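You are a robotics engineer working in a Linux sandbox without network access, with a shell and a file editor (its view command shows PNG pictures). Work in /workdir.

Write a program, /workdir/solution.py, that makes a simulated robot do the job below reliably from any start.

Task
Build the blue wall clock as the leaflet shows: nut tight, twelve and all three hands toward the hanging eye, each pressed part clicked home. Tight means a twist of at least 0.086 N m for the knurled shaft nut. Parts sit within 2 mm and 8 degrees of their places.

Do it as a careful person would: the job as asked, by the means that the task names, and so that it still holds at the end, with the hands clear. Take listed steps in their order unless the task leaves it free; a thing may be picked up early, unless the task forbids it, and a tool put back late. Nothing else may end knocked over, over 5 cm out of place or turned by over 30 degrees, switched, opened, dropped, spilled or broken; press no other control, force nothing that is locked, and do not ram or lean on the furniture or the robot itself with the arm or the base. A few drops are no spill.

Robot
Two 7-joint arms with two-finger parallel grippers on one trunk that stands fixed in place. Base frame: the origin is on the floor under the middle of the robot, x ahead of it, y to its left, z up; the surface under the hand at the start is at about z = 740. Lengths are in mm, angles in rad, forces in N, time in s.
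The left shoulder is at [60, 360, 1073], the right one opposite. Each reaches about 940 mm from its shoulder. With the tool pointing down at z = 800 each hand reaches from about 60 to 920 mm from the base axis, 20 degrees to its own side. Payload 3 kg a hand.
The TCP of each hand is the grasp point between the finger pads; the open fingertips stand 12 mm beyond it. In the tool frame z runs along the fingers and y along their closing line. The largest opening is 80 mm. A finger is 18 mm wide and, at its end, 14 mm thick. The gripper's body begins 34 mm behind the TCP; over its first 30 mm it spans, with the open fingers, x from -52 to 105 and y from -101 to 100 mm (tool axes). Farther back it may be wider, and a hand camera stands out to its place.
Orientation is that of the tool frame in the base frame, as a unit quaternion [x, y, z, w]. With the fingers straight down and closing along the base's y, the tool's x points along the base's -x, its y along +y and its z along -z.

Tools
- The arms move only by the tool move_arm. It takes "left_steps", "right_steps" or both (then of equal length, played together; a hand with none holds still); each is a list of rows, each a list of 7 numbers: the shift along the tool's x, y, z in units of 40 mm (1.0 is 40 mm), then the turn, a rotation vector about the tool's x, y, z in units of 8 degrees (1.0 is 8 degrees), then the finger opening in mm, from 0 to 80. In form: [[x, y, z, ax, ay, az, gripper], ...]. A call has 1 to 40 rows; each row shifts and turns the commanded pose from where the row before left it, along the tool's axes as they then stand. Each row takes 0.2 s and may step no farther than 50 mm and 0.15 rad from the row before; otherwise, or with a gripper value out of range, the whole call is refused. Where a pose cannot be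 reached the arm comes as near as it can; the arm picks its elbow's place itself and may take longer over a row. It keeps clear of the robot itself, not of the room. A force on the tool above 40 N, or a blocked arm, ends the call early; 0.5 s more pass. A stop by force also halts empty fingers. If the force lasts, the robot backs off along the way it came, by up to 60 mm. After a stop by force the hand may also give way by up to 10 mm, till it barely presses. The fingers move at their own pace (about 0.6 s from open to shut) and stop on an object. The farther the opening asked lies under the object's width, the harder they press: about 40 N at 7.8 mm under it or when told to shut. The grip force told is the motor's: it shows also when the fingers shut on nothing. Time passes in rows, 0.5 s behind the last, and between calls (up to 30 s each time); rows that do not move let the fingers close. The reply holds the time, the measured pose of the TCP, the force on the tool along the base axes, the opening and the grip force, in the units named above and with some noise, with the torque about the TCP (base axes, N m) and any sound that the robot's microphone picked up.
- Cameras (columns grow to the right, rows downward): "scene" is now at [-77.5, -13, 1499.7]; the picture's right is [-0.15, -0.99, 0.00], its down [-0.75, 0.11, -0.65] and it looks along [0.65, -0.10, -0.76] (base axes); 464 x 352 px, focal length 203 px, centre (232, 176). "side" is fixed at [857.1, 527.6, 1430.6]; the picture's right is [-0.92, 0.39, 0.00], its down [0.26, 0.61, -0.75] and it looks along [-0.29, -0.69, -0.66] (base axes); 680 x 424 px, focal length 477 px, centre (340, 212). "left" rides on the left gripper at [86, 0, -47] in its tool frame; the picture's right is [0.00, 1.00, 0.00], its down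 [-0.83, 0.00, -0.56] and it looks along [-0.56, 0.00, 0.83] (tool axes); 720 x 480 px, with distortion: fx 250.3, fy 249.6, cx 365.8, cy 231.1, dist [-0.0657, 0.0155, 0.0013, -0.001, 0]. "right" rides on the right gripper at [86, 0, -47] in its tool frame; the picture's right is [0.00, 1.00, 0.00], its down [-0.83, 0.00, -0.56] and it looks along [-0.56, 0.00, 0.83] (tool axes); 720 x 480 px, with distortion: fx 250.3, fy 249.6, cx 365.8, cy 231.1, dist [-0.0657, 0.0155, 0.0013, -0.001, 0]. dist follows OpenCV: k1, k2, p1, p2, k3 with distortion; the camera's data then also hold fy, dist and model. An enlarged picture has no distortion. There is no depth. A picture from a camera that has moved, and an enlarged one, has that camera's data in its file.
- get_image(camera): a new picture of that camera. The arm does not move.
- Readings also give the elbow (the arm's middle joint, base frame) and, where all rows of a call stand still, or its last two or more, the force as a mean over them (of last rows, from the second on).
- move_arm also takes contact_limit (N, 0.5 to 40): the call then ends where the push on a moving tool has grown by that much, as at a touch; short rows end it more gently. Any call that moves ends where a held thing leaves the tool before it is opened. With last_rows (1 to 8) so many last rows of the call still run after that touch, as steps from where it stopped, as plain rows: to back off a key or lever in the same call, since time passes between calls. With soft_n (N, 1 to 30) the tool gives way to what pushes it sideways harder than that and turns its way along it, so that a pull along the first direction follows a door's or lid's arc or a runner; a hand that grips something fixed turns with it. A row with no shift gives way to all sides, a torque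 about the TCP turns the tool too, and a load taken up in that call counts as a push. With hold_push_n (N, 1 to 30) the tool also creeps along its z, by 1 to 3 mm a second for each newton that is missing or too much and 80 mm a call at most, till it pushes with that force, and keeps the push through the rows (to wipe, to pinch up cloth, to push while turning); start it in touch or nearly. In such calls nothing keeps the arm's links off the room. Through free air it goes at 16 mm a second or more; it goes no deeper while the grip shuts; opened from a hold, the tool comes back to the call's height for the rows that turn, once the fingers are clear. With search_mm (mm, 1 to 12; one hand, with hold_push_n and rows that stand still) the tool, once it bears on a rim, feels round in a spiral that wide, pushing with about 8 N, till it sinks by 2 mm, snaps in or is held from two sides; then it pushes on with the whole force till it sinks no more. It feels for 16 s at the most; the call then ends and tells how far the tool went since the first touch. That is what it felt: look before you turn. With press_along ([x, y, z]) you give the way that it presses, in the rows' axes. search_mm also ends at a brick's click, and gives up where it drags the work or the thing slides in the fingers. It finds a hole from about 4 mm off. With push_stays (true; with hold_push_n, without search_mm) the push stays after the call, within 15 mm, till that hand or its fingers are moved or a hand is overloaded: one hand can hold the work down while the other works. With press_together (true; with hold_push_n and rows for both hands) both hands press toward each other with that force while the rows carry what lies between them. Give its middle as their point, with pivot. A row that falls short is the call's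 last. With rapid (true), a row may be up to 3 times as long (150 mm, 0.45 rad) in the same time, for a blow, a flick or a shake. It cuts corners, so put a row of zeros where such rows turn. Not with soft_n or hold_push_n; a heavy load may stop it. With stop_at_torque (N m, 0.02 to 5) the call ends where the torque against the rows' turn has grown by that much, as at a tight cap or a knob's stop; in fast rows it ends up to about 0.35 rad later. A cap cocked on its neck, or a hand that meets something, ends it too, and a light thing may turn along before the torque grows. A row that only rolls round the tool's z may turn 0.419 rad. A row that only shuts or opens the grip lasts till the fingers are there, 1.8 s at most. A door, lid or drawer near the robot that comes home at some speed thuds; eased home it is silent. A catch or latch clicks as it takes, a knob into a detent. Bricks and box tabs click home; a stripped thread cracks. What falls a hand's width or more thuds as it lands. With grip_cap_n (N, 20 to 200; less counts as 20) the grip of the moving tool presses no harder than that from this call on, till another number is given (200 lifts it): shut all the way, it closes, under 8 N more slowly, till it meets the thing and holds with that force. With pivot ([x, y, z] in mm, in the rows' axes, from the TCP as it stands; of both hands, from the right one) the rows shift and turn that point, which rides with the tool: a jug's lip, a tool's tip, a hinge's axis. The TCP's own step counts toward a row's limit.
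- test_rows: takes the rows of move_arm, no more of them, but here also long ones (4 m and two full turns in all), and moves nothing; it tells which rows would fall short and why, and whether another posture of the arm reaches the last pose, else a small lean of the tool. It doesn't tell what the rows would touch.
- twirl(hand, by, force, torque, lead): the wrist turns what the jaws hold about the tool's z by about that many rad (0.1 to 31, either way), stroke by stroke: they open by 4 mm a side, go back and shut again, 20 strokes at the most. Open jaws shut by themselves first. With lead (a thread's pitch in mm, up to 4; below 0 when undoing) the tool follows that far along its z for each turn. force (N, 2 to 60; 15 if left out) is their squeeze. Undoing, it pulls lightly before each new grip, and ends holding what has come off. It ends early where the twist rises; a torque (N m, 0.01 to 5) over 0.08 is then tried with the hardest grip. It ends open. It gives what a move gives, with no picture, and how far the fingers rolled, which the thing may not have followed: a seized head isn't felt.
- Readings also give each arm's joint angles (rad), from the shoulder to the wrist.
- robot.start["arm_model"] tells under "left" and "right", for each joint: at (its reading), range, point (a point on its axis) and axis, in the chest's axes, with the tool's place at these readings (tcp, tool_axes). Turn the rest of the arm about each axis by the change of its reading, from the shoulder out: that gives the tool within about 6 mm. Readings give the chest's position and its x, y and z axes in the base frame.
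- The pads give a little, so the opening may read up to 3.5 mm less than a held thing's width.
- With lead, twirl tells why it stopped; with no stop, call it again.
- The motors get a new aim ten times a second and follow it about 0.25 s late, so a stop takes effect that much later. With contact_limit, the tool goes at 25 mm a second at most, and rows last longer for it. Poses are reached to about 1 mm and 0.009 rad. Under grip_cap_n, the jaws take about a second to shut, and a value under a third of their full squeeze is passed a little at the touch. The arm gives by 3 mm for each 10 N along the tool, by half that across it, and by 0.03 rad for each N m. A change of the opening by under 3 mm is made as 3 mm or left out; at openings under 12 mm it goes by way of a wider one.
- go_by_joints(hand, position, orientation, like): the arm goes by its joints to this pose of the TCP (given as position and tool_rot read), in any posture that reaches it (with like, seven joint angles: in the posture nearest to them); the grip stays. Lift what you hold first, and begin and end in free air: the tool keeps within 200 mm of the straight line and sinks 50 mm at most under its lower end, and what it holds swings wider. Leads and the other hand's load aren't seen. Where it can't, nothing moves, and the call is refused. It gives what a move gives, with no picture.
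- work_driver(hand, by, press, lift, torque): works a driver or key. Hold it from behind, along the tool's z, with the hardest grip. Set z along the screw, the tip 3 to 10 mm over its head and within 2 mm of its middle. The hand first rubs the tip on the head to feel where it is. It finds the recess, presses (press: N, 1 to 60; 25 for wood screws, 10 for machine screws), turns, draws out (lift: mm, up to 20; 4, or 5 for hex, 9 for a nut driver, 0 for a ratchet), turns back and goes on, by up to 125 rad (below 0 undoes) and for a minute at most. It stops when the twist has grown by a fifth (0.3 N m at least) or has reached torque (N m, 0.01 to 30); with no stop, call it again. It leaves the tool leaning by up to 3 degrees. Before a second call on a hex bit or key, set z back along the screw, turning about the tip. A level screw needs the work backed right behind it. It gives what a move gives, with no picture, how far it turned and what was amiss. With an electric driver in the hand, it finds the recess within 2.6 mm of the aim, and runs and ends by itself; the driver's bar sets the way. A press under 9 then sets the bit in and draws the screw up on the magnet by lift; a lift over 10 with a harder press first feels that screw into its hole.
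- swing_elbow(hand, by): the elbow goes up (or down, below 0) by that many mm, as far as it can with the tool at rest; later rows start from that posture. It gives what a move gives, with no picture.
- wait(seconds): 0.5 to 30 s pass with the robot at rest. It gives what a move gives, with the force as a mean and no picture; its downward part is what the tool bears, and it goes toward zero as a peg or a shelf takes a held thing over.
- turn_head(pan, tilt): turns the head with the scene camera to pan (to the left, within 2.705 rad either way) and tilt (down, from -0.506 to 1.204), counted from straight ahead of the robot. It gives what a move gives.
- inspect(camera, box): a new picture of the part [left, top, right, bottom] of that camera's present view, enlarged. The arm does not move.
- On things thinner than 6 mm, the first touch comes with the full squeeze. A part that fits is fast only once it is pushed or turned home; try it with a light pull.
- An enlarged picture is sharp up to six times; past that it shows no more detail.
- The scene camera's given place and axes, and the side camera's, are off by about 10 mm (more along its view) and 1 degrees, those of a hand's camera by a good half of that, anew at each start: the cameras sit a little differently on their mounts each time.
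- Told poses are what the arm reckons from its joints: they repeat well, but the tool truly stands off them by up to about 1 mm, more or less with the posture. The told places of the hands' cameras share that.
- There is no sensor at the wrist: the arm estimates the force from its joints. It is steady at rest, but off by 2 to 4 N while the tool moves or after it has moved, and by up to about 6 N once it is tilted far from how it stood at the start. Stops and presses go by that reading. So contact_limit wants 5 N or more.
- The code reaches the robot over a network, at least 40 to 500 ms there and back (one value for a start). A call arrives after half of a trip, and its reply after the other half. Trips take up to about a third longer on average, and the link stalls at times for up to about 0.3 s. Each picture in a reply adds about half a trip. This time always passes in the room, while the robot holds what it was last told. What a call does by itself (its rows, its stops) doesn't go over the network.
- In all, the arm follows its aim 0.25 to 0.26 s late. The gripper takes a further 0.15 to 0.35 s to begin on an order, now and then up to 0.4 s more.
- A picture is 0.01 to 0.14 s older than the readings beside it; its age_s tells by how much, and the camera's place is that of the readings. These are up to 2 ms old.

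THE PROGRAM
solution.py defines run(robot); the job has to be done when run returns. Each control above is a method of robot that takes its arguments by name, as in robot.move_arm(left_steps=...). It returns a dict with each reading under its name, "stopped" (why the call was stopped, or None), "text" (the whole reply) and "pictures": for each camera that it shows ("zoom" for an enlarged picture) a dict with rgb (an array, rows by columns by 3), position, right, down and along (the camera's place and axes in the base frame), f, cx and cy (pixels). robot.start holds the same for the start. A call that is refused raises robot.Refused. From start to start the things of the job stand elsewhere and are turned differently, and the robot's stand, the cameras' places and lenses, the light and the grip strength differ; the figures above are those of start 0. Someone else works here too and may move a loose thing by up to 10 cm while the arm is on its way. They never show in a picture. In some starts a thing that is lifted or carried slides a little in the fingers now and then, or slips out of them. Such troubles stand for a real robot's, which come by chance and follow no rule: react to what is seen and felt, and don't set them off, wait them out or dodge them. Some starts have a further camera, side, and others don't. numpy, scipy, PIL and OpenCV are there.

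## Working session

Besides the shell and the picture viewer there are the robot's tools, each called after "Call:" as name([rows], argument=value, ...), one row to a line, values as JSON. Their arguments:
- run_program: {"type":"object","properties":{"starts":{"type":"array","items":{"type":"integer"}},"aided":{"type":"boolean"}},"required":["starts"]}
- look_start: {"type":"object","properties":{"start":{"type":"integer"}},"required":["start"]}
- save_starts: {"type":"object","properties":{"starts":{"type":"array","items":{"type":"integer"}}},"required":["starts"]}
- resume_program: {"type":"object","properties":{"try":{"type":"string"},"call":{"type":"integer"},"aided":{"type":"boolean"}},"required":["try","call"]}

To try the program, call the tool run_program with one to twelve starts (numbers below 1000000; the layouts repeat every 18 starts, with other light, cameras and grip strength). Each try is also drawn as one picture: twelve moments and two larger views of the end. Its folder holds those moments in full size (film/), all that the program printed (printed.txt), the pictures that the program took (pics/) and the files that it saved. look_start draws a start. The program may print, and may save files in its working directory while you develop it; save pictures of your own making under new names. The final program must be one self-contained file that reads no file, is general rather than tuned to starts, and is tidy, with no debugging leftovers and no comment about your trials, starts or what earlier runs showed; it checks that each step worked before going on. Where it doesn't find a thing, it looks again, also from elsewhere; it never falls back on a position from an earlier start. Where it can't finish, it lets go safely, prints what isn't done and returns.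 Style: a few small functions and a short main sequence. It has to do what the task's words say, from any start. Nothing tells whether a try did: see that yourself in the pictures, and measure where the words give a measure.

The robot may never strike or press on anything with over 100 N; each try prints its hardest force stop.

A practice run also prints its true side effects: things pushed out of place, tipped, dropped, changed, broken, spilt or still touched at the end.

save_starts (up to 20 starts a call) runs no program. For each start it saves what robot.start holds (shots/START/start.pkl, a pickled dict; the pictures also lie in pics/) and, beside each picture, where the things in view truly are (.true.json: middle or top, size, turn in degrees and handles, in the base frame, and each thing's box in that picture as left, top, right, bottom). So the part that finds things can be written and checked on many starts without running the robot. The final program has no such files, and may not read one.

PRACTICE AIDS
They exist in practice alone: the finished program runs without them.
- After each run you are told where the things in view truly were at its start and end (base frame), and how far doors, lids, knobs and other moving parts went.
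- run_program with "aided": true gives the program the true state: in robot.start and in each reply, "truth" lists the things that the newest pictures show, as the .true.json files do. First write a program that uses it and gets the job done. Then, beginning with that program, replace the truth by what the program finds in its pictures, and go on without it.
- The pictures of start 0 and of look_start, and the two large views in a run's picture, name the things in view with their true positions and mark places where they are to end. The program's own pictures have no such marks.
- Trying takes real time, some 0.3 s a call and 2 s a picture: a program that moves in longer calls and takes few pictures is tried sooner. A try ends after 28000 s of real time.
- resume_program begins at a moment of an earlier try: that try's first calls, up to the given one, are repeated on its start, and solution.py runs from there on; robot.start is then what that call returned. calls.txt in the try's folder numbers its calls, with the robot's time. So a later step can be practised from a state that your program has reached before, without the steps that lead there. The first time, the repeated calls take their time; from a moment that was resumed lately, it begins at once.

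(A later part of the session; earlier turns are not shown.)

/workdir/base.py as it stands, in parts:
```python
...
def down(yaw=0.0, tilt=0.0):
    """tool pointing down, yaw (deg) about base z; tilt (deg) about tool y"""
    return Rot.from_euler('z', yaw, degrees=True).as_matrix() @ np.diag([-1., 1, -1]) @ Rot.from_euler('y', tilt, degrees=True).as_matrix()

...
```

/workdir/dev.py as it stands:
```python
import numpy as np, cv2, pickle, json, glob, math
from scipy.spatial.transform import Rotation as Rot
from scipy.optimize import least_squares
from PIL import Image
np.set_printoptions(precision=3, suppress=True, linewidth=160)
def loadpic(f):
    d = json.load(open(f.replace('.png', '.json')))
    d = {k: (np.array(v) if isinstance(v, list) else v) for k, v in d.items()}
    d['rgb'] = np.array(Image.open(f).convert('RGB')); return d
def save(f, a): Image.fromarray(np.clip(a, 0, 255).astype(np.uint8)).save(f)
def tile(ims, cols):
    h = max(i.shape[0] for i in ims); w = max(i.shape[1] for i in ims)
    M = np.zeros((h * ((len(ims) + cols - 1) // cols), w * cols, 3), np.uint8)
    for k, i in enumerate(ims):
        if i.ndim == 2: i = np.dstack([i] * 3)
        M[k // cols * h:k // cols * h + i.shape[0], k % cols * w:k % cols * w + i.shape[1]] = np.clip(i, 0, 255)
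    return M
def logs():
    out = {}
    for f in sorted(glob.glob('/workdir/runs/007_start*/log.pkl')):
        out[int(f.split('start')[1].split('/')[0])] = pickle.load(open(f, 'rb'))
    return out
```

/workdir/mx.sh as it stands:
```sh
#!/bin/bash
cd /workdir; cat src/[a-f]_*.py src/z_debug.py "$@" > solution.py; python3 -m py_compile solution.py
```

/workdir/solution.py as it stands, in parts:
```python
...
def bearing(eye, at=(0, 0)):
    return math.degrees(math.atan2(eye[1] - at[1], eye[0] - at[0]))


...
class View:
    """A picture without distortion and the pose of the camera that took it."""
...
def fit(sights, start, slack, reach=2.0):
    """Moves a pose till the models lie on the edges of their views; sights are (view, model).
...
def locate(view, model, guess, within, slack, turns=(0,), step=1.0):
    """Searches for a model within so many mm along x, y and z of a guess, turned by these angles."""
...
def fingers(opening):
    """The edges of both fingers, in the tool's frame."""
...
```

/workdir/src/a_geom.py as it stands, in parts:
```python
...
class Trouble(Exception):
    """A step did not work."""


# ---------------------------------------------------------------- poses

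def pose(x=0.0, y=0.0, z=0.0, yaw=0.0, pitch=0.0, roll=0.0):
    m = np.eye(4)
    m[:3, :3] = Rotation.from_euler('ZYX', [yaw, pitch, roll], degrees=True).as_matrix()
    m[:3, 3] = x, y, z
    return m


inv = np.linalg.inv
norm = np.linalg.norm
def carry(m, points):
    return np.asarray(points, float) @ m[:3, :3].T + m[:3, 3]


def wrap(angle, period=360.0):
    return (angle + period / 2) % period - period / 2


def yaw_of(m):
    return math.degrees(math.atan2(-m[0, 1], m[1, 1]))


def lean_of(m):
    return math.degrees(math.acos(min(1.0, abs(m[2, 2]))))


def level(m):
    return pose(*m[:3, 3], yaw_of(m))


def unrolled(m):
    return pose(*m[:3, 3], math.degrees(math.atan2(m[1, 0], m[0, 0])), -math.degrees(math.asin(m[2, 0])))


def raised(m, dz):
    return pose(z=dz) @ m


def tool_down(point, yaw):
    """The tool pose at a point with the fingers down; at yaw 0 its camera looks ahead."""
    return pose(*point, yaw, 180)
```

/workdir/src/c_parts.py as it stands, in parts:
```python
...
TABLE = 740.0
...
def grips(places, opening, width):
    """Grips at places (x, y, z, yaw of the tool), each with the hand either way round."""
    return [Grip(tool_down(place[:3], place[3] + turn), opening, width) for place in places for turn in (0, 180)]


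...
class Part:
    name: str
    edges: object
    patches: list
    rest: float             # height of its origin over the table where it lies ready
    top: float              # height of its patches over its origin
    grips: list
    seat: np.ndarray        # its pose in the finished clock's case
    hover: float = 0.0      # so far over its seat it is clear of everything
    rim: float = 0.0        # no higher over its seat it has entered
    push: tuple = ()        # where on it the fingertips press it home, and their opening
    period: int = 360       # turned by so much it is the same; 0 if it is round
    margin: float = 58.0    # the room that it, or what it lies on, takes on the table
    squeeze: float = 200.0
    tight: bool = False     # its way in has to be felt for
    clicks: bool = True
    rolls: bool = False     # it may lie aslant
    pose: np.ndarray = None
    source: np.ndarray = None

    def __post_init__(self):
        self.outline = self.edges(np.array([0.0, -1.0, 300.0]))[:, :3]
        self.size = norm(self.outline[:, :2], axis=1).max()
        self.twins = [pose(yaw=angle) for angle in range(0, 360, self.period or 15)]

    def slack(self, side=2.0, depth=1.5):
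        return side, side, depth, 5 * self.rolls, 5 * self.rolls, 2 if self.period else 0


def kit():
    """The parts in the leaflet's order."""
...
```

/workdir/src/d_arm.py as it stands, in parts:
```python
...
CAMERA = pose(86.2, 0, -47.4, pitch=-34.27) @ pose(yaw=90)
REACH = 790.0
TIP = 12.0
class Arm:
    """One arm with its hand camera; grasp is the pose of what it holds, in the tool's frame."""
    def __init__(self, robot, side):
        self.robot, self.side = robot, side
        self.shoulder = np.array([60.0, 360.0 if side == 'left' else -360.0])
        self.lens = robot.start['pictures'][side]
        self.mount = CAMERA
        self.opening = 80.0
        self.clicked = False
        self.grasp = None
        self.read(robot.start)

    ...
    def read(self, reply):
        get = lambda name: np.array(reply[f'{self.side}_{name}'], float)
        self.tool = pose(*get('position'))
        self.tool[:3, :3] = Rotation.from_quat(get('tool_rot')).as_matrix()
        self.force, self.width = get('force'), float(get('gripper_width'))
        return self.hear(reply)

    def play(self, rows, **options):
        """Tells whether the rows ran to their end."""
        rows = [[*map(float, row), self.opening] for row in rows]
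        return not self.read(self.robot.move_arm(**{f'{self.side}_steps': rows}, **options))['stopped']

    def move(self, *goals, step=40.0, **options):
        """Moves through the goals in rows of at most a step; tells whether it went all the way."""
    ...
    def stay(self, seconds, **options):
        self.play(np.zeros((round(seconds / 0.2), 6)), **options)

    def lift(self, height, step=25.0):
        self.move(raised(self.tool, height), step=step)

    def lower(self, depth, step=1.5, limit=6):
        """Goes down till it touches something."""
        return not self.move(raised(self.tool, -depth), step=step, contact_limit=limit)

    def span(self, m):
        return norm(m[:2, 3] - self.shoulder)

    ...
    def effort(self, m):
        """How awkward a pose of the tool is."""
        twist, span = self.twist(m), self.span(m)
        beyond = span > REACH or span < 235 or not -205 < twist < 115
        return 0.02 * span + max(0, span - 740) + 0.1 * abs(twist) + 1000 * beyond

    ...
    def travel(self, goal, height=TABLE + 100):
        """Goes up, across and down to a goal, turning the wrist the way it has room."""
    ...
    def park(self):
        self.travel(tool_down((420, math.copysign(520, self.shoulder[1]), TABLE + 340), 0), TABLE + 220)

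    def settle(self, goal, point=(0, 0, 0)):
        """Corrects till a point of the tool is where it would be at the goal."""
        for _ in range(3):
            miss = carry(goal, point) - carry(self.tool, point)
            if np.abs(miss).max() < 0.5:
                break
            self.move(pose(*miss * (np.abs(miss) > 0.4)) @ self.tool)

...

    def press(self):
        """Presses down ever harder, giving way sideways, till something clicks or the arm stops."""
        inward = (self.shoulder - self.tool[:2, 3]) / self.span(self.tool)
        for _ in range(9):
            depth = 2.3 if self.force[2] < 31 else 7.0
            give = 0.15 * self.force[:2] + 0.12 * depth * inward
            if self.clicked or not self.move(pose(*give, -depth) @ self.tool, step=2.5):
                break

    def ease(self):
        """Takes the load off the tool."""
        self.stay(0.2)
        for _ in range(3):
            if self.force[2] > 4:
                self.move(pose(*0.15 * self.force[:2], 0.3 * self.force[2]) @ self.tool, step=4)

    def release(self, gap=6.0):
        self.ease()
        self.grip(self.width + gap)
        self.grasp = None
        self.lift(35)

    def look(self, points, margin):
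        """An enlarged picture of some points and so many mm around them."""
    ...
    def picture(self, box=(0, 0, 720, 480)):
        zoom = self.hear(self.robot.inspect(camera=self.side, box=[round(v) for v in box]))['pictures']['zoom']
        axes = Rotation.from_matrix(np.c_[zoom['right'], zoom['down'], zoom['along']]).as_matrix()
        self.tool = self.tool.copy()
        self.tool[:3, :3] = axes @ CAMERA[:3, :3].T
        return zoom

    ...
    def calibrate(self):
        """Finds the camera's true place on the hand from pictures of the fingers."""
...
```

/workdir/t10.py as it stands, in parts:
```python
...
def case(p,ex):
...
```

```bash
cd /workdir && python3 - <<'E'
def sub(f,a,b):
    s=open(f).read(); assert s.count(a)==1,(f,a,s.count(a)); open(f,'w').write(s.replace(a,b))
sub('src/a_geom.py','''    """A step did not work."""
''','''    """A step did not work."""


class Missing(Trouble):
    """A part is not where it was."""
''')
sub('src/c_parts.py','''    source: np.ndarray = None
''','''    source: np.ndarray = None
    home: bool = False
''')
sub('src/c_parts.py','rim=5.6','rim=5.3')
sub('src/c_parts.py','''    def slack(self''','''    def distance(self, point):
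        """How far beside the part a point lies."""
        hull = cv2.convexHull(carry(self.pose, self.outline)[:, :2].astype(np.float32))
        return -cv2.pointPolygonTest(hull, (float(point[0]), float(point[1])), True)

    def ways_in(self, frame):
        """The poses in which it is right in a clock at this pose."""
        return [frame @ self.seat @ twin for twin in self.twins[:1 if self.seat[:2, 3].any() else None]]

    def slack(self''')
sub('src/d_arm.py','''        self.grasp = None
        self.read''','''        self.grasp, self.held_width = None, 0.0
        self.read''')
sub('src/d_arm.py','''    def press(self):''','''    def holds(self):
        return self.grasp is not None and abs(self.width - self.held_width) < min(1.5, 0.6 * self.held_width)

    def press(self):''')
E
cat > src/e_bench.py <<'E'


# ---------------------------------------------------------------- looking

SURE = 0.45
SURVEY = 'case', 'dial', 'rubber', 'brass', 'nut', 'battery', 'movement', 'bezel', 'long', 'sweep', 'short', 'stud'
LOOKOUTS = (0, 0), (-130, 0), (0, 220), (0, -220), (100, 0)


def see(arm, part, guess, within, turn=5.0, depth=0.0, side=2.0):
    """Looks for a part so many mm and degrees around a guess: its pose, how sure that is, and the sight."""
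    sight = arm.view(arm.look(carry(guess, part.outline), within + 5)), part.edges
    step = 2.0 if part.size > 25 and within > 4 else 1.0
    pitch = math.degrees(2 * step / part.size)
    count = round(min(turn, part.period / 2) / pitch)
    aslant = part.rolls and within > 4
    turns = [pose(yaw=k * pitch, pitch=slant) for k in range(-count, count + 1)
             for slant in (range(-30, 31, 10) if aslant else [0])]
    m, agree = locate([sight], guess, (within, within, 6 if aslant else depth), part.slack(side), turns, step)
    return unrolled(m), agree, sight


def see_in_hand(arm, part):
    """Finds anew how a part lies in the fingers."""
    if not arm.holds():
        raise Missing('it has left the fingers')
    view = View(arm.look(carry(arm.tool @ arm.grasp, part.outline), 8), np.eye(4), arm.mount, arm.width)
    slack = 0.1, 2, 1.5, part.size / 25, part.size / 25, 2 if part.period else 0
    grasp, agree = fit([(view, part.edges)], arm.grasp, slack, 1.5)
    if agree < SURE:
        swings = [inv(arm.grasp) @ pose(pitch=angle) @ arm.grasp for angle in range(-15, 16, 3)]
        grasp, agree = locate([(view, part.edges)], arm.grasp, (4, 1, 5), slack, swings)
    if agree > SURE - 0.1:
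        arm.grasp = grasp


def overlook(arm, part, m, yaw):
    """Brings the camera over a part at a pose, the tool at this yaw."""
    points = carry(m, part.outline)
    centre = (points.min(0) + points.max(0)) / 2
    radius = norm(points - centre, axis=1).max()
    arm.travel(arm.near(raised(tool_down(centre, yaw), 55 + 0.75 * radius) @ pose(x=0.3 * radius - 62)))


def seek(arm, part, near, known):
    """Looks for a part from one lookout after another, first near a point; not on the known parts."""
    for offset in LOOKOUTS:
        centre = near + (*offset, 0)
        arm.travel(arm.near(tool_down((*centre[:2], TABLE + 270), 0) @ pose(pitch=15), 640))
        for radius in (130, 330):
            view = arm.view(arm.look([centre], radius))
            found = [(score / (1 + (norm(m[:3, 3] - near) / 400) ** 2), m)
                     for score, m in likely_poses(view, part, centre, radius)
                     if score > 0.13 and all(other.distance(m[:2, 3]) > 6 for other in known)]
            for _, guess in sorted(found, key=lambda pair: -pair[0])[:3]:
                m, agree, _ = see(arm, part, guess, 14 if part.size > 60 else 6, 12 if len(part.patches) > 1 else 180)
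                if agree > SURE + 0.1:
                    return m
    raise Trouble(f'the {part.name} is not to be seen')


# ---------------------------------------------------------------- the bench

Plan = collections.namedtuple('Plan', 'cost arm grip first last')


class Bench:
    """The arms, the parts, and the clock as far as it is built."""

    def __init__(self, robot):
        self.arms = [Arm(robot, 'left'), Arm(robot, 'right')]
        self.arm = self.arms[0]
        self.parts = kit()
        self.case = self.parts[0]
        self.built = [self.case]

    def use(self, arm):
        """One arm works at a time; the other waits aside."""
        if arm is not self.arm:
            self.arm.park()
        self.arm = arm
        return arm

    def loose(self):
        return [part for part in self.parts if part not in self.built]

    def latest(self, *names):
        return [part for part in self.built if part.name in names][-1]

    def mark(self):
        """The part that the clock is found by."""
        return self.latest('case', 'movement', 'dial')

    def seat(self, part):
        return self.case.pose @ part.seat

    def survey(self):
        for arm in self.arms[::-1]:
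            if not any(arm.calibrate() for _ in range(3)):
                raise Trouble(f'the {arm.side} camera does not show its fingers')
        self.arms[1].park()
        near, known = (620, 60), []
        for part in sorted(self.parts, key=lambda part: SURVEY.index(part.name.split()[0])):
            part.pose = part.source = seek(self.arm, part, np.r_[near, TABLE + part.rest], known)
            near = part.pose[:2, 3]
            known.append(part)

    def see_clock(self, within, turn=5.0, turned=0.0, earlier=None):
        """Finds the clock anew from where the camera is, with the help of an earlier sight; returns its own."""
        mark = self.mark()
        m, agree, sight = see(self.arm, mark, self.seat(mark) @ pose(yaw=turned), within, turn)
        if agree > SURE - 0.1:
            self.case.pose = (fit([earlier, sight], m, mark.slack(), 1)[0] if earlier else m) @ inv(mark.seat)
            return sight

    def find_clock(self, yaw):
        """Looks down on the clock, the tool at this yaw to it, and seeks it if it has been moved."""
        mark = self.mark()
        for _ in range(3):
            overlook(self.arm, mark, self.seat(mark), yaw_of(self.case.pose) + yaw)
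            sight = self.see_clock(8)
            if sight:
                return sight
            self.case.pose = seek(self.arm, mark, self.seat(mark)[:3, 3], []) @ inv(mark.seat)
        raise Trouble('the clock is not to be seen')

    def crowded(self, part, tool, opening):
        """Whether the fingers would come down on another part."""
        tips = carry(tool, list(itertools.product((-7, 7), np.outer((-1, 1), opening / 2 + np.array([2, 12])).flat, [TIP])))
        others = [other for other in self.loose() + [self.case] * (part not in self.built) if other is not part]
        return any(other.distance(tip) < 6 for other in others if norm((other.pose - tool)[:2, 3]) < 150 for tip in tips)

    def plan(self, part, frame, tried=()):
        """The easiest way to take a part to its seat in a clock at this pose."""
        options = []
        for arm, grip in itertools.product(self.arms, part.grips):
            effort = lambda m: arm.effort(m @ grip.pose)
            first = min((part.pose @ twin for twin in part.twins), key=effort)
            last = min(part.ways_in(frame), key=effort)
            cost = effort(first) + effort(last) + grip.opening + 8 * (arm is not self.arm)
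            cost += 300 * self.crowded(part, first @ grip.pose, grip.opening)
            cost += 100 * sum(np.allclose(grip.pose[:3, 3], other.pose[:3, 3]) for other in tried)
            options.append(Plan(cost, arm, grip, first, last))
        return min(options, key=lambda option: option.cost)

    def has_room(self, frame):
        """Whether the clock could stand at this pose, clear of loose parts and of the boards and stands."""
        points = carry(frame, self.case.outline)[:, :2]
        things = [(part.pose, part.margin) for part in self.loose()]
        things += [(part.source, part.margin) for part in self.built[1:] if part.rest > 12]
        return all(norm(points - m[:2, 3], axis=1).min() > margin + 8 for m, margin in things)
E
cat > src/f_steps.py <<'E'


# ---------------------------------------------------------------- the steps

WEIGHT_ON_NUT = 9


def holding(arm, part, m):
    """The pose of the tool that brings the part in its fingers to a pose."""
    tool = m @ inv(arm.grasp)
    if part.size > 25 and lean_of(tool) > 1.2:
        return tool
    upright = tool_down((0, 0, 0), yaw_of(tool))
    return pose(*m[:3, 3] - carry(upright, arm.grasp[:3, 3])) @ upright


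def grab(bench, part, plan):
    """Looks at a part from two places and closes the fingers on it."""
    arm, grip = bench.use(plan.arm), plan.grip
    arm.opening = float(grip.opening)
    overlook(arm, part, plan.first, yaw_of(plan.first @ grip.pose))
    m, agree, above = see(arm, part, plan.first, 8)
    if agree < SURE:
        raise Missing('it is not where it was')
    arm.travel(raised(m @ grip.pose, 24), 0)
    _, agree, beside = see(arm, part, m, 1, 0)
    if agree < SURE - 0.15:
        raise Missing('it is not where it was')
    m = unrolled(fit([above, beside], m, part.slack(), 1)[0])
    part.pose = m if lean_of(m) > 4 else level(m)
    goal = part.pose @ grip.pose
    arm.settle(raised(goal, 13))
    arm.lower(arm.tool[2, 3] - goal[2, 3], 3, 8)
    if arm.tool[2, 3] > goal[2, 3] + 2.5:
        raise Trouble('the fingers do not get down beside it')
    arm.grip(0, grip_cap_n=part.squeeze)
    arm.stay(0.6)
    if abs(arm.width - grip.width) > 0.8 + 0.07 * grip.width:
        raise Trouble('the fingers did not close on it')
    arm.grasp, arm.held_width = inv(arm.tool) @ part.pose, arm.width


def room_needed(bench, part):
    """The least shift of the clock after which an arm can bring a part into it."""
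    def serves(frame, reach):
        plan = bench.plan(part, frame)
        return plan.cost < 1000 and plan.arm.span(plan.last @ plan.grip.pose) < reach

    if not serves(bench.case.pose, REACH - 10):
        shifts = sorted(itertools.product(range(-120, 31, 10), range(-120, 121, 10)), key=norm)
        for reach, shift in itertools.product((REACH - 35, REACH - 15), shifts):
            if bench.has_room(pose(*shift) @ bench.case.pose) and serves(pose(*shift) @ bench.case.pose, reach):
                return pose(*shift)


def draw_nearer(bench, shift):
    """Slides the clock over the mat, held by its wall."""
    handle = bench.latest('case', 'dial')
    handle.pose = bench.seat(handle)
    plan = bench.plan(handle, shift @ bench.case.pose)
    grab(bench, handle, plan)
    plan.arm.move(shift @ plan.arm.tool, step=6, contact_limit=15)
    bench.case.pose = level(plan.arm.tool @ plan.arm.grasp) @ inv(handle.seat)
    plan.arm.release()


def pick(bench, part, tried):
    shift = room_needed(bench, part)
    if shift is not None:
        draw_nearer(bench, shift)
    plan = bench.plan(part, bench.case.pose, tried)
    tried.append(plan.grip)
    grab(bench, part, plan)
    part.source = part.pose
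    see_in_hand(plan.arm, part)
    plan.arm.lift(9, step=3)
    plan.arm.lift(35)


def insert(bench, part):
    """Brings the part in the fingers to its seat, feels for the way in, and lets it go."""
    arm = bench.arm
    way = min(part.ways_in(bench.case.pose), key=lambda m: arm.effort(m @ inv(arm.grasp)))
    seat = inv(bench.case.pose) @ way
    over = lambda height: holding(arm, part, raised(bench.case.pose @ seat, height))
    height = lambda: (arm.tool @ arm.grasp - bench.case.pose @ seat)[2, 3]
    above = bench.find_clock(yaw_of(over(0)) - yaw_of(bench.case.pose))
    see_in_hand(arm, part)
    arm.travel(over(part.hover + 6), 0)
    if part.size < 60 and not bench.see_clock(1, 0, earlier=above):
        raise Trouble('the clock is not where it was')
    arm.move(over(part.hover))
    arm.settle(over(part.hover), arm.grasp[:3, 3])
    arm.clicked = False
    if not part.tight:
        arm.lower(part.hover + 1.5)
    if height() > part.rim:
        arm.stay(1, hold_push_n=8, search_mm=3)
    if height() > part.rim and not arm.clicked:
        raise Trouble('it did not go in')
    if part.tight and part.clicks:
        arm.press()
    part.pose, part.home = arm.tool @ arm.grasp, arm.clicked
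    arm.release()


def push_home(bench, part):
    """Presses on a part with the fingertips; one that does not click is only touched down."""
    point, opening = part.push
    options = [(arm, part.seat @ raised(tool_down(point, yaw), TIP)) for arm in bench.arms for yaw in (90, -90)]
    arm, tool = min(options, key=lambda o: o[0].effort(bench.case.pose @ o[1]) + 8 * (o[0] is not bench.arm))
    bench.use(arm).opening = float(opening)
    bench.find_clock(yaw_of(tool))
    arm.travel(raised(bench.case.pose @ tool, 25), 0)
    arm.settle(raised(bench.case.pose @ tool, 13))
    arm.clicked = False
    arm.lower(15)
    if part.clicks:
        arm.press()
    part.home = arm.clicked
    arm.ease()
    arm.lift(35)


def screw_down(bench, nut):
    """Turns the nut, pressing on it, till the clock under that weight turns along with it."""
    arm = bench.arm
    bench.see_clock(4)
    for _ in range(12):
        axis = carry(bench.seat(nut), (0, 0, 14.5))
        start = tool_down(axis, 100 + bearing(axis, arm.shoulder))
        arm.opening = 28.0
        arm.travel(raised(start, 3), 0)
        arm.settle(start)
        arm.grip(0, grip_cap_n=200)
        arm.stay(0.6, hold_push_n=WEIGHT_ON_NUT)
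        if abs(arm.width - nut.grips[0].width) > 2:
            raise Trouble('the fingers did not close on it')
        for _ in range(6):
            before = yaw_of(bench.case.pose)
            arm.play([(0, 0, 0, 0, 0, 50 / 8 / 3)] * 3, hold_push_n=WEIGHT_ON_NUT)
            if not bench.see_clock(3, 30, -25):
                raise Trouble('the dial is not seen')
            if wrap(before - yaw_of(bench.case.pose)) > 6:
                nut.home = True
                return arm.release(12)
        arm.ease()
        arm.grip(28)
    raise Trouble('it does not get tight')


def check(bench, part):
    """Looks whether a part lies in its seat; tells how far over it."""
    if not bench.see_clock(4):
        bench.find_clock(yaw_of(bench.arm.tool) - yaw_of(bench.case.pose))
    seat = bench.seat(part)
    m, agree, _ = see(bench.arm, part, raised(seat, 2), 1, depth=4, side=0.3)
    x, y, z = (inv(seat) @ m)[:3, 3]
    if agree < SURE - 0.1 or math.hypot(x, y) > 2.5 or abs(wrap(yaw_of(m) - yaw_of(seat), part.period or 1)) > 7:
        raise Trouble('it is not seen in its seat')
    return z


def fasten(bench, part):
    if part.name == 'nut' and not part.home:
        screw_down(bench, part)
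    elif not part.home and (part.clicks or check(bench, part) > 1.2):
        push_home(bench, part)
    if part.clicks and not part.home:
        raise Trouble('it has not clicked')
    check(bench, part)


def back_off(arm):
    if arm.holds():
        arm.ease()
        arm.lift(30)
    else:
        arm.release()


def build_in(bench, part):
    """Puts a part into the clock and makes it fast; a step that fails is tried again."""
    tried, inside = [], False
    for _ in range(7):
        try:
            if not inside and not bench.arm.holds():
                pick(bench, part, tried)
            if not inside:
                insert(bench, part)
            inside = True
            fasten(bench, part)
            return bench.built.append(part)
        except Trouble as trouble:
            print(f'{part.name}: {trouble}')
            back_off(bench.arm)
            if isinstance(trouble, Missing):
                part.pose = seek(bench.arm, part, part.pose[:3, 3], [bench.case])
    raise Trouble(f'the {part.name} is not fast in its place')


def run(robot):
    bench = Bench(robot)
    try:
        bench.survey()
        for part in bench.loose():
            build_in(bench, part)
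        print('The clock is built.')
    except Trouble as trouble:
        print(f'Stopped: {trouble}. Not built in:', ', '.join(part.name for part in bench.loose()))
    bench.arm.park()
E
python3 - <<'E'
def sub(f,a,b):
    s=open(f).read(); assert s.count(a)==1,(f,a,s.count(a)); open(f,'w').write(s.replace(a,b))
sub('/workdir/src/d_arm.py','''+ 0.1 * abs(twist) + 1000 * beyond''','''+ 0.1 * abs(twist) + 150 * (m[2, 0] < -0.1) + 1000 * beyond''')
sub('/workdir/src/d_arm.py','''"""How awkward a pose of the tool is."""''','''"""How awkward a pose of the tool is; it should not lean to the side where the hand is long."""''')
sub('/workdir/src/e_bench.py','if score > 0.13 and all(','if all(')
E
cat > src/z_debug.py <<'E'


# ---- development only
import pickle, time, traceback, sys
_LOG = open('log.txt', 'w'); _N = [0]; _SEEN = []
def say(*a):
    print(*[np.round(x, 2) if isinstance(x, (np.ndarray, float)) else x for x in a], file=_LOG, flush=True)
_print = print
def print(*a, **k):
    _print(*a, **k)
    if 'file' not in k: say('!!', *a)
def ps(m):
    r = Rotation.from_matrix(m[:3, :3]).as_euler('ZYX', degrees=True)
    if abs(r[2]) > 90: r = Rotation.from_matrix((m @ pose(pitch=180))[:3, :3]).as_euler('ZYX', degrees=True)
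    return '[%.2f %.2f %.2f | %.1f %.1f %.1f]' % (*m[:3, 3], *r)
class Spy:
    def __init__(self, robot): self._r = robot; self.start = robot.start; self.Refused = robot.Refused; self.truth = {}
    def __getattr__(self, name):
        def call(**kw):
            rep = getattr(self._r, name)(**kw); _N[0] += 1; self.last = rep; self.kw = kw
            if name == 'inspect':
                self.zoom = _N[0]
                h = re.findall('heard.*', rep['text'])
                if h: say('  inspect', h)
            return rep
        return call
_read = Arm.read
def _r(self, reply):
    _read(self, reply)
    if reply is not self.robot.start:
        extra = [l for l in reply['text'].split('\n') if l and not re.match(r'(time|left_|right_|chest|head |left joints|right joints|truth|stops so far)', l)]
        opts = ' '.join(f'{k[:7]}={v}' for k, v in self.robot.kw.items() if not k.endswith('steps'))
        say(f"  #{_N[0]} t{reply['time']:.1f} {self.side[0]}", ps(self.tool), 'w%.1f/%.0f' % (self.width, self.opening), 'g%.0f' % reply[self.side + '_gripper_force'], 'F', *self.force.round(1), 'Mz', reply[self.side + '_moment'][2], opts, '|', ' | '.join(extra)[:300])
    return reply
Arm.read = _r
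_vinit = View.__init__
def _vi(self, picture, tool, mount, opening=None):
    _vinit(self, picture, tool, mount, opening); self.meta = dict(call=_N[0], tool=tool.copy(), mount=mount, opening=opening, f=picture['f'], cx=picture['cx'], cy=picture['cy']); _LAST[0] = self
_LAST = [None]
View.__init__ = _vi
def _note(kind, name, view, m, agree, **kw):
    _SEEN.append(dict(view.meta, kind=kind, name=name, m=m, agree=agree, **kw)); pickle.dump(_SEEN, open('seen.pkl', 'wb'))
_see = see
def see(arm, part, guess, within, *a, **k):
    t0 = time.time(); m, agree, sight = _see(arm, part, guess, within, *a, **k)
    who = sys._getframe(1).f_code.co_name
    say(f'see#{_N[0]} {who} {part.name}', ps(m), 'q%.2f' % agree, 'moved', ps(inv(guess) @ m), '%.1fs' % (time.time() - t0))
    _note(who, part.name, sight[0], m, agree, guess=guess); return m, agree, sight
_sih = see_in_hand
def see_in_hand(arm, part):
    g0 = arm.grasp; _sih(arm, part); v = _LAST[0]
    q = fit([(v, part.edges)], arm.grasp, (.01,) * 3 + (0,) * 3, .1)[1]
    say(f'hand#{_N[0]} {part.name}', ps(pose(pitch=180) @ arm.grasp), 'q%.2f' % q, 'was', ps(pose(pitch=180) @ g0)); _note('hand', part.name, v, arm.grasp, q, guess=g0)
_lp = likely_poses
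def likely_poses(view, part, centre, radius):
    out = _lp(view, part, centre, radius); _note('wide', part.name, view, np.eye(4), 0, centre=centre, radius=radius)
    say(f'likely#{_N[0]} {part.name} r{radius}', [(round(float(s), 2), int(m[0, 3]), int(m[1, 3])) for s, m in sorted(out, key=lambda p: -p[0])[:6]]); return out
_cal = Arm.calibrate
def _c(self):
    ok = _cal(self); say('cal', self.side, ok, ps(inv(CAMERA) @ self.mount)); return ok
Arm.calibrate = _c
_B = [None]
def _state(bench):
    return dict(call=_N[0], arm=bench.arm.side, built=[p.name for p in bench.built], parts={p.name: (p.pose, p.source, p.home) for p in bench.parts},
                arms={a.side: dict(mount=a.mount, opening=a.opening, lens={k: v for k, v in a.lens.items() if k != 'rgb'}, grasp=a.grasp, held_width=a.held_width) for a in bench.arms})
_STATES = {}
def _wrap(name):
    f = globals()[name]
    def g(bench, *a, **k):
        _B[0] = bench; tag = f"{name} {getattr(a[0], 'name', '')}"
        say(f'==== #{_N[0]}', tag, 'clock', ps(bench.case.pose))
        _STATES[_N[0], tag] = _state(bench); pickle.dump(_STATES, open('states.pkl', 'wb'))
        out = f(bench, *a, **k)
        if name == 'check': say('   check z %.2f' % out)
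        if name == 'grab': say('   grabbed', ps(a[0].pose), 'cost %.0f' % a[1].cost, a[1].arm.side)
        return out
    globals()[name] = g
for _n in 'build_in grab draw_nearer insert push_home screw_down check'.split(): _wrap(_n)
def _off(name):
    f = getattr(Arm, name)
    def g(self, *a, **k):
        out = f(self, *a, **k); b = _B[0]
        if b and b.loose() and (name != 'stay' or 'search_mm' in k):
            p = b.loose()[0]
            if self.grasp is not None:
                d = inv(b.seat(p)) @ self.tool @ self.grasp
                if norm(d[:3, 3]) < 40: say(f'   off after {name}', ps(d))
            elif name != 'settle':
                d = inv(b.seat(p)) @ self.tool @ pose(z=TIP)
                if norm(d[:3, 3]) < 40: say(f'   tips after {name}', ps(d))
        return out
    setattr(Arm, name, g)
for _n in 'settle lower stay press'.split(): _off(_n)
def restore(robot, run_dir, call):
    S = [s for (c, tag), s in pickle.load(open(f'/workdir/runs/{run_dir}/states.pkl', 'rb')).items() if c == call][0]
    _N[0] = call; rep = robot.wait(seconds=.5)
    robot.start = dict(rep, pictures={k: a['lens'] for k, a in S['arms'].items()})
    bench = Bench(robot)
    for a in bench.arms:
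        a.__dict__.update(S['arms'][a.side])
        if a.side == S['arm']: bench.arm = a
    for p in bench.parts: p.pose, p.source, p.home = S['parts'][p.name]
    bench.built = [p for p in bench.parts if p.name in S['built']]; _B[0] = bench
    return bench
_run = run
def run(robot):
    try: main(Spy(robot))
    except BaseException: say(traceback.format_exc()); raise
main = _run
E
cat > y1.py <<'E'
def main(robot):
    bench = Bench(robot)
    try: bench.survey()
    except Trouble as t: print(t)
    for p in bench.parts:
        if p.pose is not None: say('FOUND', p.name, ps(p.pose))
E
./mx.sh y1.py && wc solution.py
```

```text
 1153  6850 53751 solution.py
```

```bash
cd /workdir && cat > mock2.py <<'E'
"""kinematic dry run with perfect sight"""
import sys, pickle, json, glob, time
from lib import *
NAMES={'case':('wooden clock case',-13.5),'movement':('quartz clock movement',-5),'battery':('clock battery',0),'rubber':('rubber shaft washer',0),'dial':('blue dial pan',0),'brass':('brass shaft washer',0),'nut':('knurled shaft nut',0),'stud':('hour stud',0),'short':('short clock hand',-15),'long':('long clock hand',-23.5),'sweep':('sweep hand',-19),'bezel':('glazed clock bezel',0)}
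def things(s):
    T={}
    for f in glob.glob(f'/workdir/shots/{s}/pics/*.true.json'):
        for t in json.load(open(f))['things']: T[t['name'],tuple(t['centre'])]=t
    return list(T.values())
def true_poses(T,part):
    n,dy=NAMES[part.name.split()[0]]
    return [pose(*t['centre'][:2],t['centre'][2] if part.rolls else TABLE+part.rest,t['yaw'])@pose(y=dy) for t in T if t['name']==n]
if __name__=='__main__':
  import lib
  G=lib.__dict__
  class Robot:
    class Refused(Exception): pass
    def __init__(s,k):
        s.start=pickle.load(open(f'/workdir/shots/{k}/start.pkl','rb')); s.r={a:b for a,b in s.start.items() if a!='pictures'}; s.r.update(text='',stopped=None); s.t=0; s.n=0; s.span=0; s.w=0; s.tw=[0,0]
    def move_arm(s,**kw):
        s.t+=.7; s.n+=1
        for h in('left','right'):
            rows=kw.get(h+'_steps',[]); assert len(rows)<=40
            for row in rows:
                json.dumps(row); assert norm(row[:3])<=1.25 and (norm(row[3:6])*8<=8.59 or not any(row[:5]) and row[5]<3) and 0<=row[6]<=80,row
                q=Rot.from_quat(s.r[h+'_tool_rot']); s.r[h+'_position']=np.array(s.r[h+'_position'])+q.apply(np.array(row[:3])*40)
                s.r[h+'_tool_rot']=(q*Rot.from_rotvec(np.radians(np.array(row[3:6])*8))).as_quat(); s.r[h+'_gripper_width']=row[6] or s.w; s.t+=.2
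                s.span=max(s.span,norm(s.r[h+'_position'][:2]-[60,360 if h=='left' else -360]))
        return dict(s.r,text='heard: snap' if 'search_mm' in kw or 'contact_limit' in kw else '')
  for k in [int(a) for a in sys.argv[1:]] or range(18):
    T=things(k); R=Robot(k); out=[]; spin=[0]
    def seek(arm,part,near,known):
        arm.travel(arm.near(tool_down((*near[:2], TABLE + 270), 0) @ pose(pitch=15), 640))
        return [m for m in true_poses(T,part) if all(o.distance(m[:2,3])>6 for o in known)][0]
    def see(arm,part,guess,within,turn=5,depth=0,side=2):
        if turn==30: spin[0]+=1; guess=guess@pose(yaw=25 if spin[0]<41 else -10)
        return raised(guess,-2 if depth else 0),1,(None,None)
    g0=G.setdefault('_grab',G['grab']); d0=G.setdefault('_dn',G['draw_nearer'])
    def grab(b,p,plan): R.w=plan.grip.width; out.append(f'{p.name[:3]}{plan.arm.side[0].upper()}{plan.cost:.0f}'); g0(b,p,plan)
    def dn(b,s): out.append(f'DRAG{s[:2,3].astype(int).tolist()}'); d0(b,s)
    G.update(seek=seek,see=see,see_in_hand=lambda *a:None,fit=lambda s,m,*a:(m,1),grab=grab,draw_nearer=dn); Arm.calibrate=lambda s:True
    st=G.setdefault('_stay',Arm.stay)
    def stay(self,sec,**kw):
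        if 'search_mm' in kw: self.lift(-13 if R.w==16.3 else -3)
        st(self,sec,**kw)
    Arm.stay=stay
    t0=time.time(); G['run'](R); print(k,f'{R.t:.0f}s {R.n} calls span {R.span:.0f} cpu {time.time()-t0:.0f}',' '.join(out))
E
python3 mock2.py 2>&1 | grep -v 'is built'
```

```text
0 394s 248 calls span 775 cpu 0 movR92 batR59 rubR81 diaL57 braR88 nutR78 DRAG[-40, -20] diaR51 stuR63 stuR51 stuR52 stuR61 shoR53 lonR53 sweR53 bezR61
1 376s 236 calls span 729 cpu 0 movL56 batL58 rubL53 diaL41 braL53 nutL52 stuL52 stuL52 stuL52 stuL52 shoL59 lonR59 sweR50 bezR59
2 394s 235 calls span 745 cpu 0 movL53 batL59 rubL52 diaL57 braL52 nutL50 stuL46 stuL54 stuL48 stuL53 shoL62 lonL63 sweL63 bezL63
3 373s 236 calls span 703 cpu 0 movL55 batL49 rubL50 diaL38 braL51 nutL50 stuL51 stuL52 stuL50 stuL53 shoR56 lonR47 sweR48 bezR55
4 366s 236 calls span 775 cpu 0 movR65 batR58 rubR58 diaR45 braR57 nutR54 stuR50 stuR52 stuR48 stuR51 shoR52 lonR50 sweR49 bezR53
5 373s 235 calls span 778 cpu 0 movL57 batL62 rubL55 diaL42 braL55 nutL53 stuL51 stuL55 stuL50 stuL55 shoL57 lonL58 sweL59 bezL99
6 367s 235 calls span 775 cpu 0 movL57 batL55 rubL55 diaL47 braL55 nutL54 stuL74 stuL67 stuL53 stuL53 shoL60 lonL61 sweL62 bezL87
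7 372s 236 calls span 729 cpu 0 movL48 batL51 rubL50 diaL38 braL51 nutL49 stuL48 stuL52 stuL47 stuL53 shoL56 lonL57 sweL58 bezR56
8 385s 235 calls span 775 cpu 0 movL59 batL46 rubL51 diaL46 braL52 nutL49 stuL54 stuL45 stuL53 stuL47 shoL61 lonL62 sweL64 bezL59
9 372s 236 calls span 770 cpu 0 movL57 batL61 rubL55 diaL44 braL54 nutL53 stuL61 stuL53 stuL52 stuL54 shoL58 lonL59 sweL60 bezR68
10 401s 256 calls span 775 cpu 0 DRAG[-40, 30] casL60 movL73 batL63 rubL68 diaL53 braL67 nutL66 DRAG[-40, 10] diaL48 stuL67 stuL56 stuL53 stuL57 shoL60 lonL86 sweR94 bezR61
11 396s 256 calls span 775 cpu 0 movL67 batL67 rubL69 diaL50 braL69 nutL68 DRAG[-40, 10] diaL48 stuL67 stuL56 stuL53 stuL57 shoL61 lonL91 DRAG[-20, -20] diaL43 sweR75 bezR61
12 387s 238 calls span 746 cpu 0 movL53 batR76 rubL58 diaL39 braL50 nutL49 stuL49 stuL49 stuL49 stuL49 shoL57 lonL58 sweR58 bezR57
13 372s 236 calls span 776 cpu 0 movL51 batL62 rubL55 diaL46 braL55 nutL53 stuL74 stuL56 stuL50 stuL57 shoL55 lonL56 sweL57 bezR104
14 374s 235 calls span 775 cpu 0 movL62 batL73 rubL54 diaL43 braL54 nutL52 stuL51 stuL53 stuL51 stuL54 shoL57 lonL58 sweL59 bezL88
15 371s 236 calls span 754 cpu 0 movL52 batL57 rubL53 diaL41 braL54 nutL52 stuL53 stuL54 stuL53 stuL54 shoR57 lonR48 sweR48 bezR60
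16 395s 235 calls span 713 cpu 0 movL60 batL53 rubL49 diaL50 braL49 nutL48 stuL45 stuL49 stuL47 stuL50 shoL61 lonL62 sweL62 bezL54
17 374s 236 calls span 775 cpu 0 movL62 batL54 rubL55 diaL44 braL55 nutL53 stuL69 stuL55 stuL51 stuL56 shoL58 lonL59 sweL60 bezR97
```

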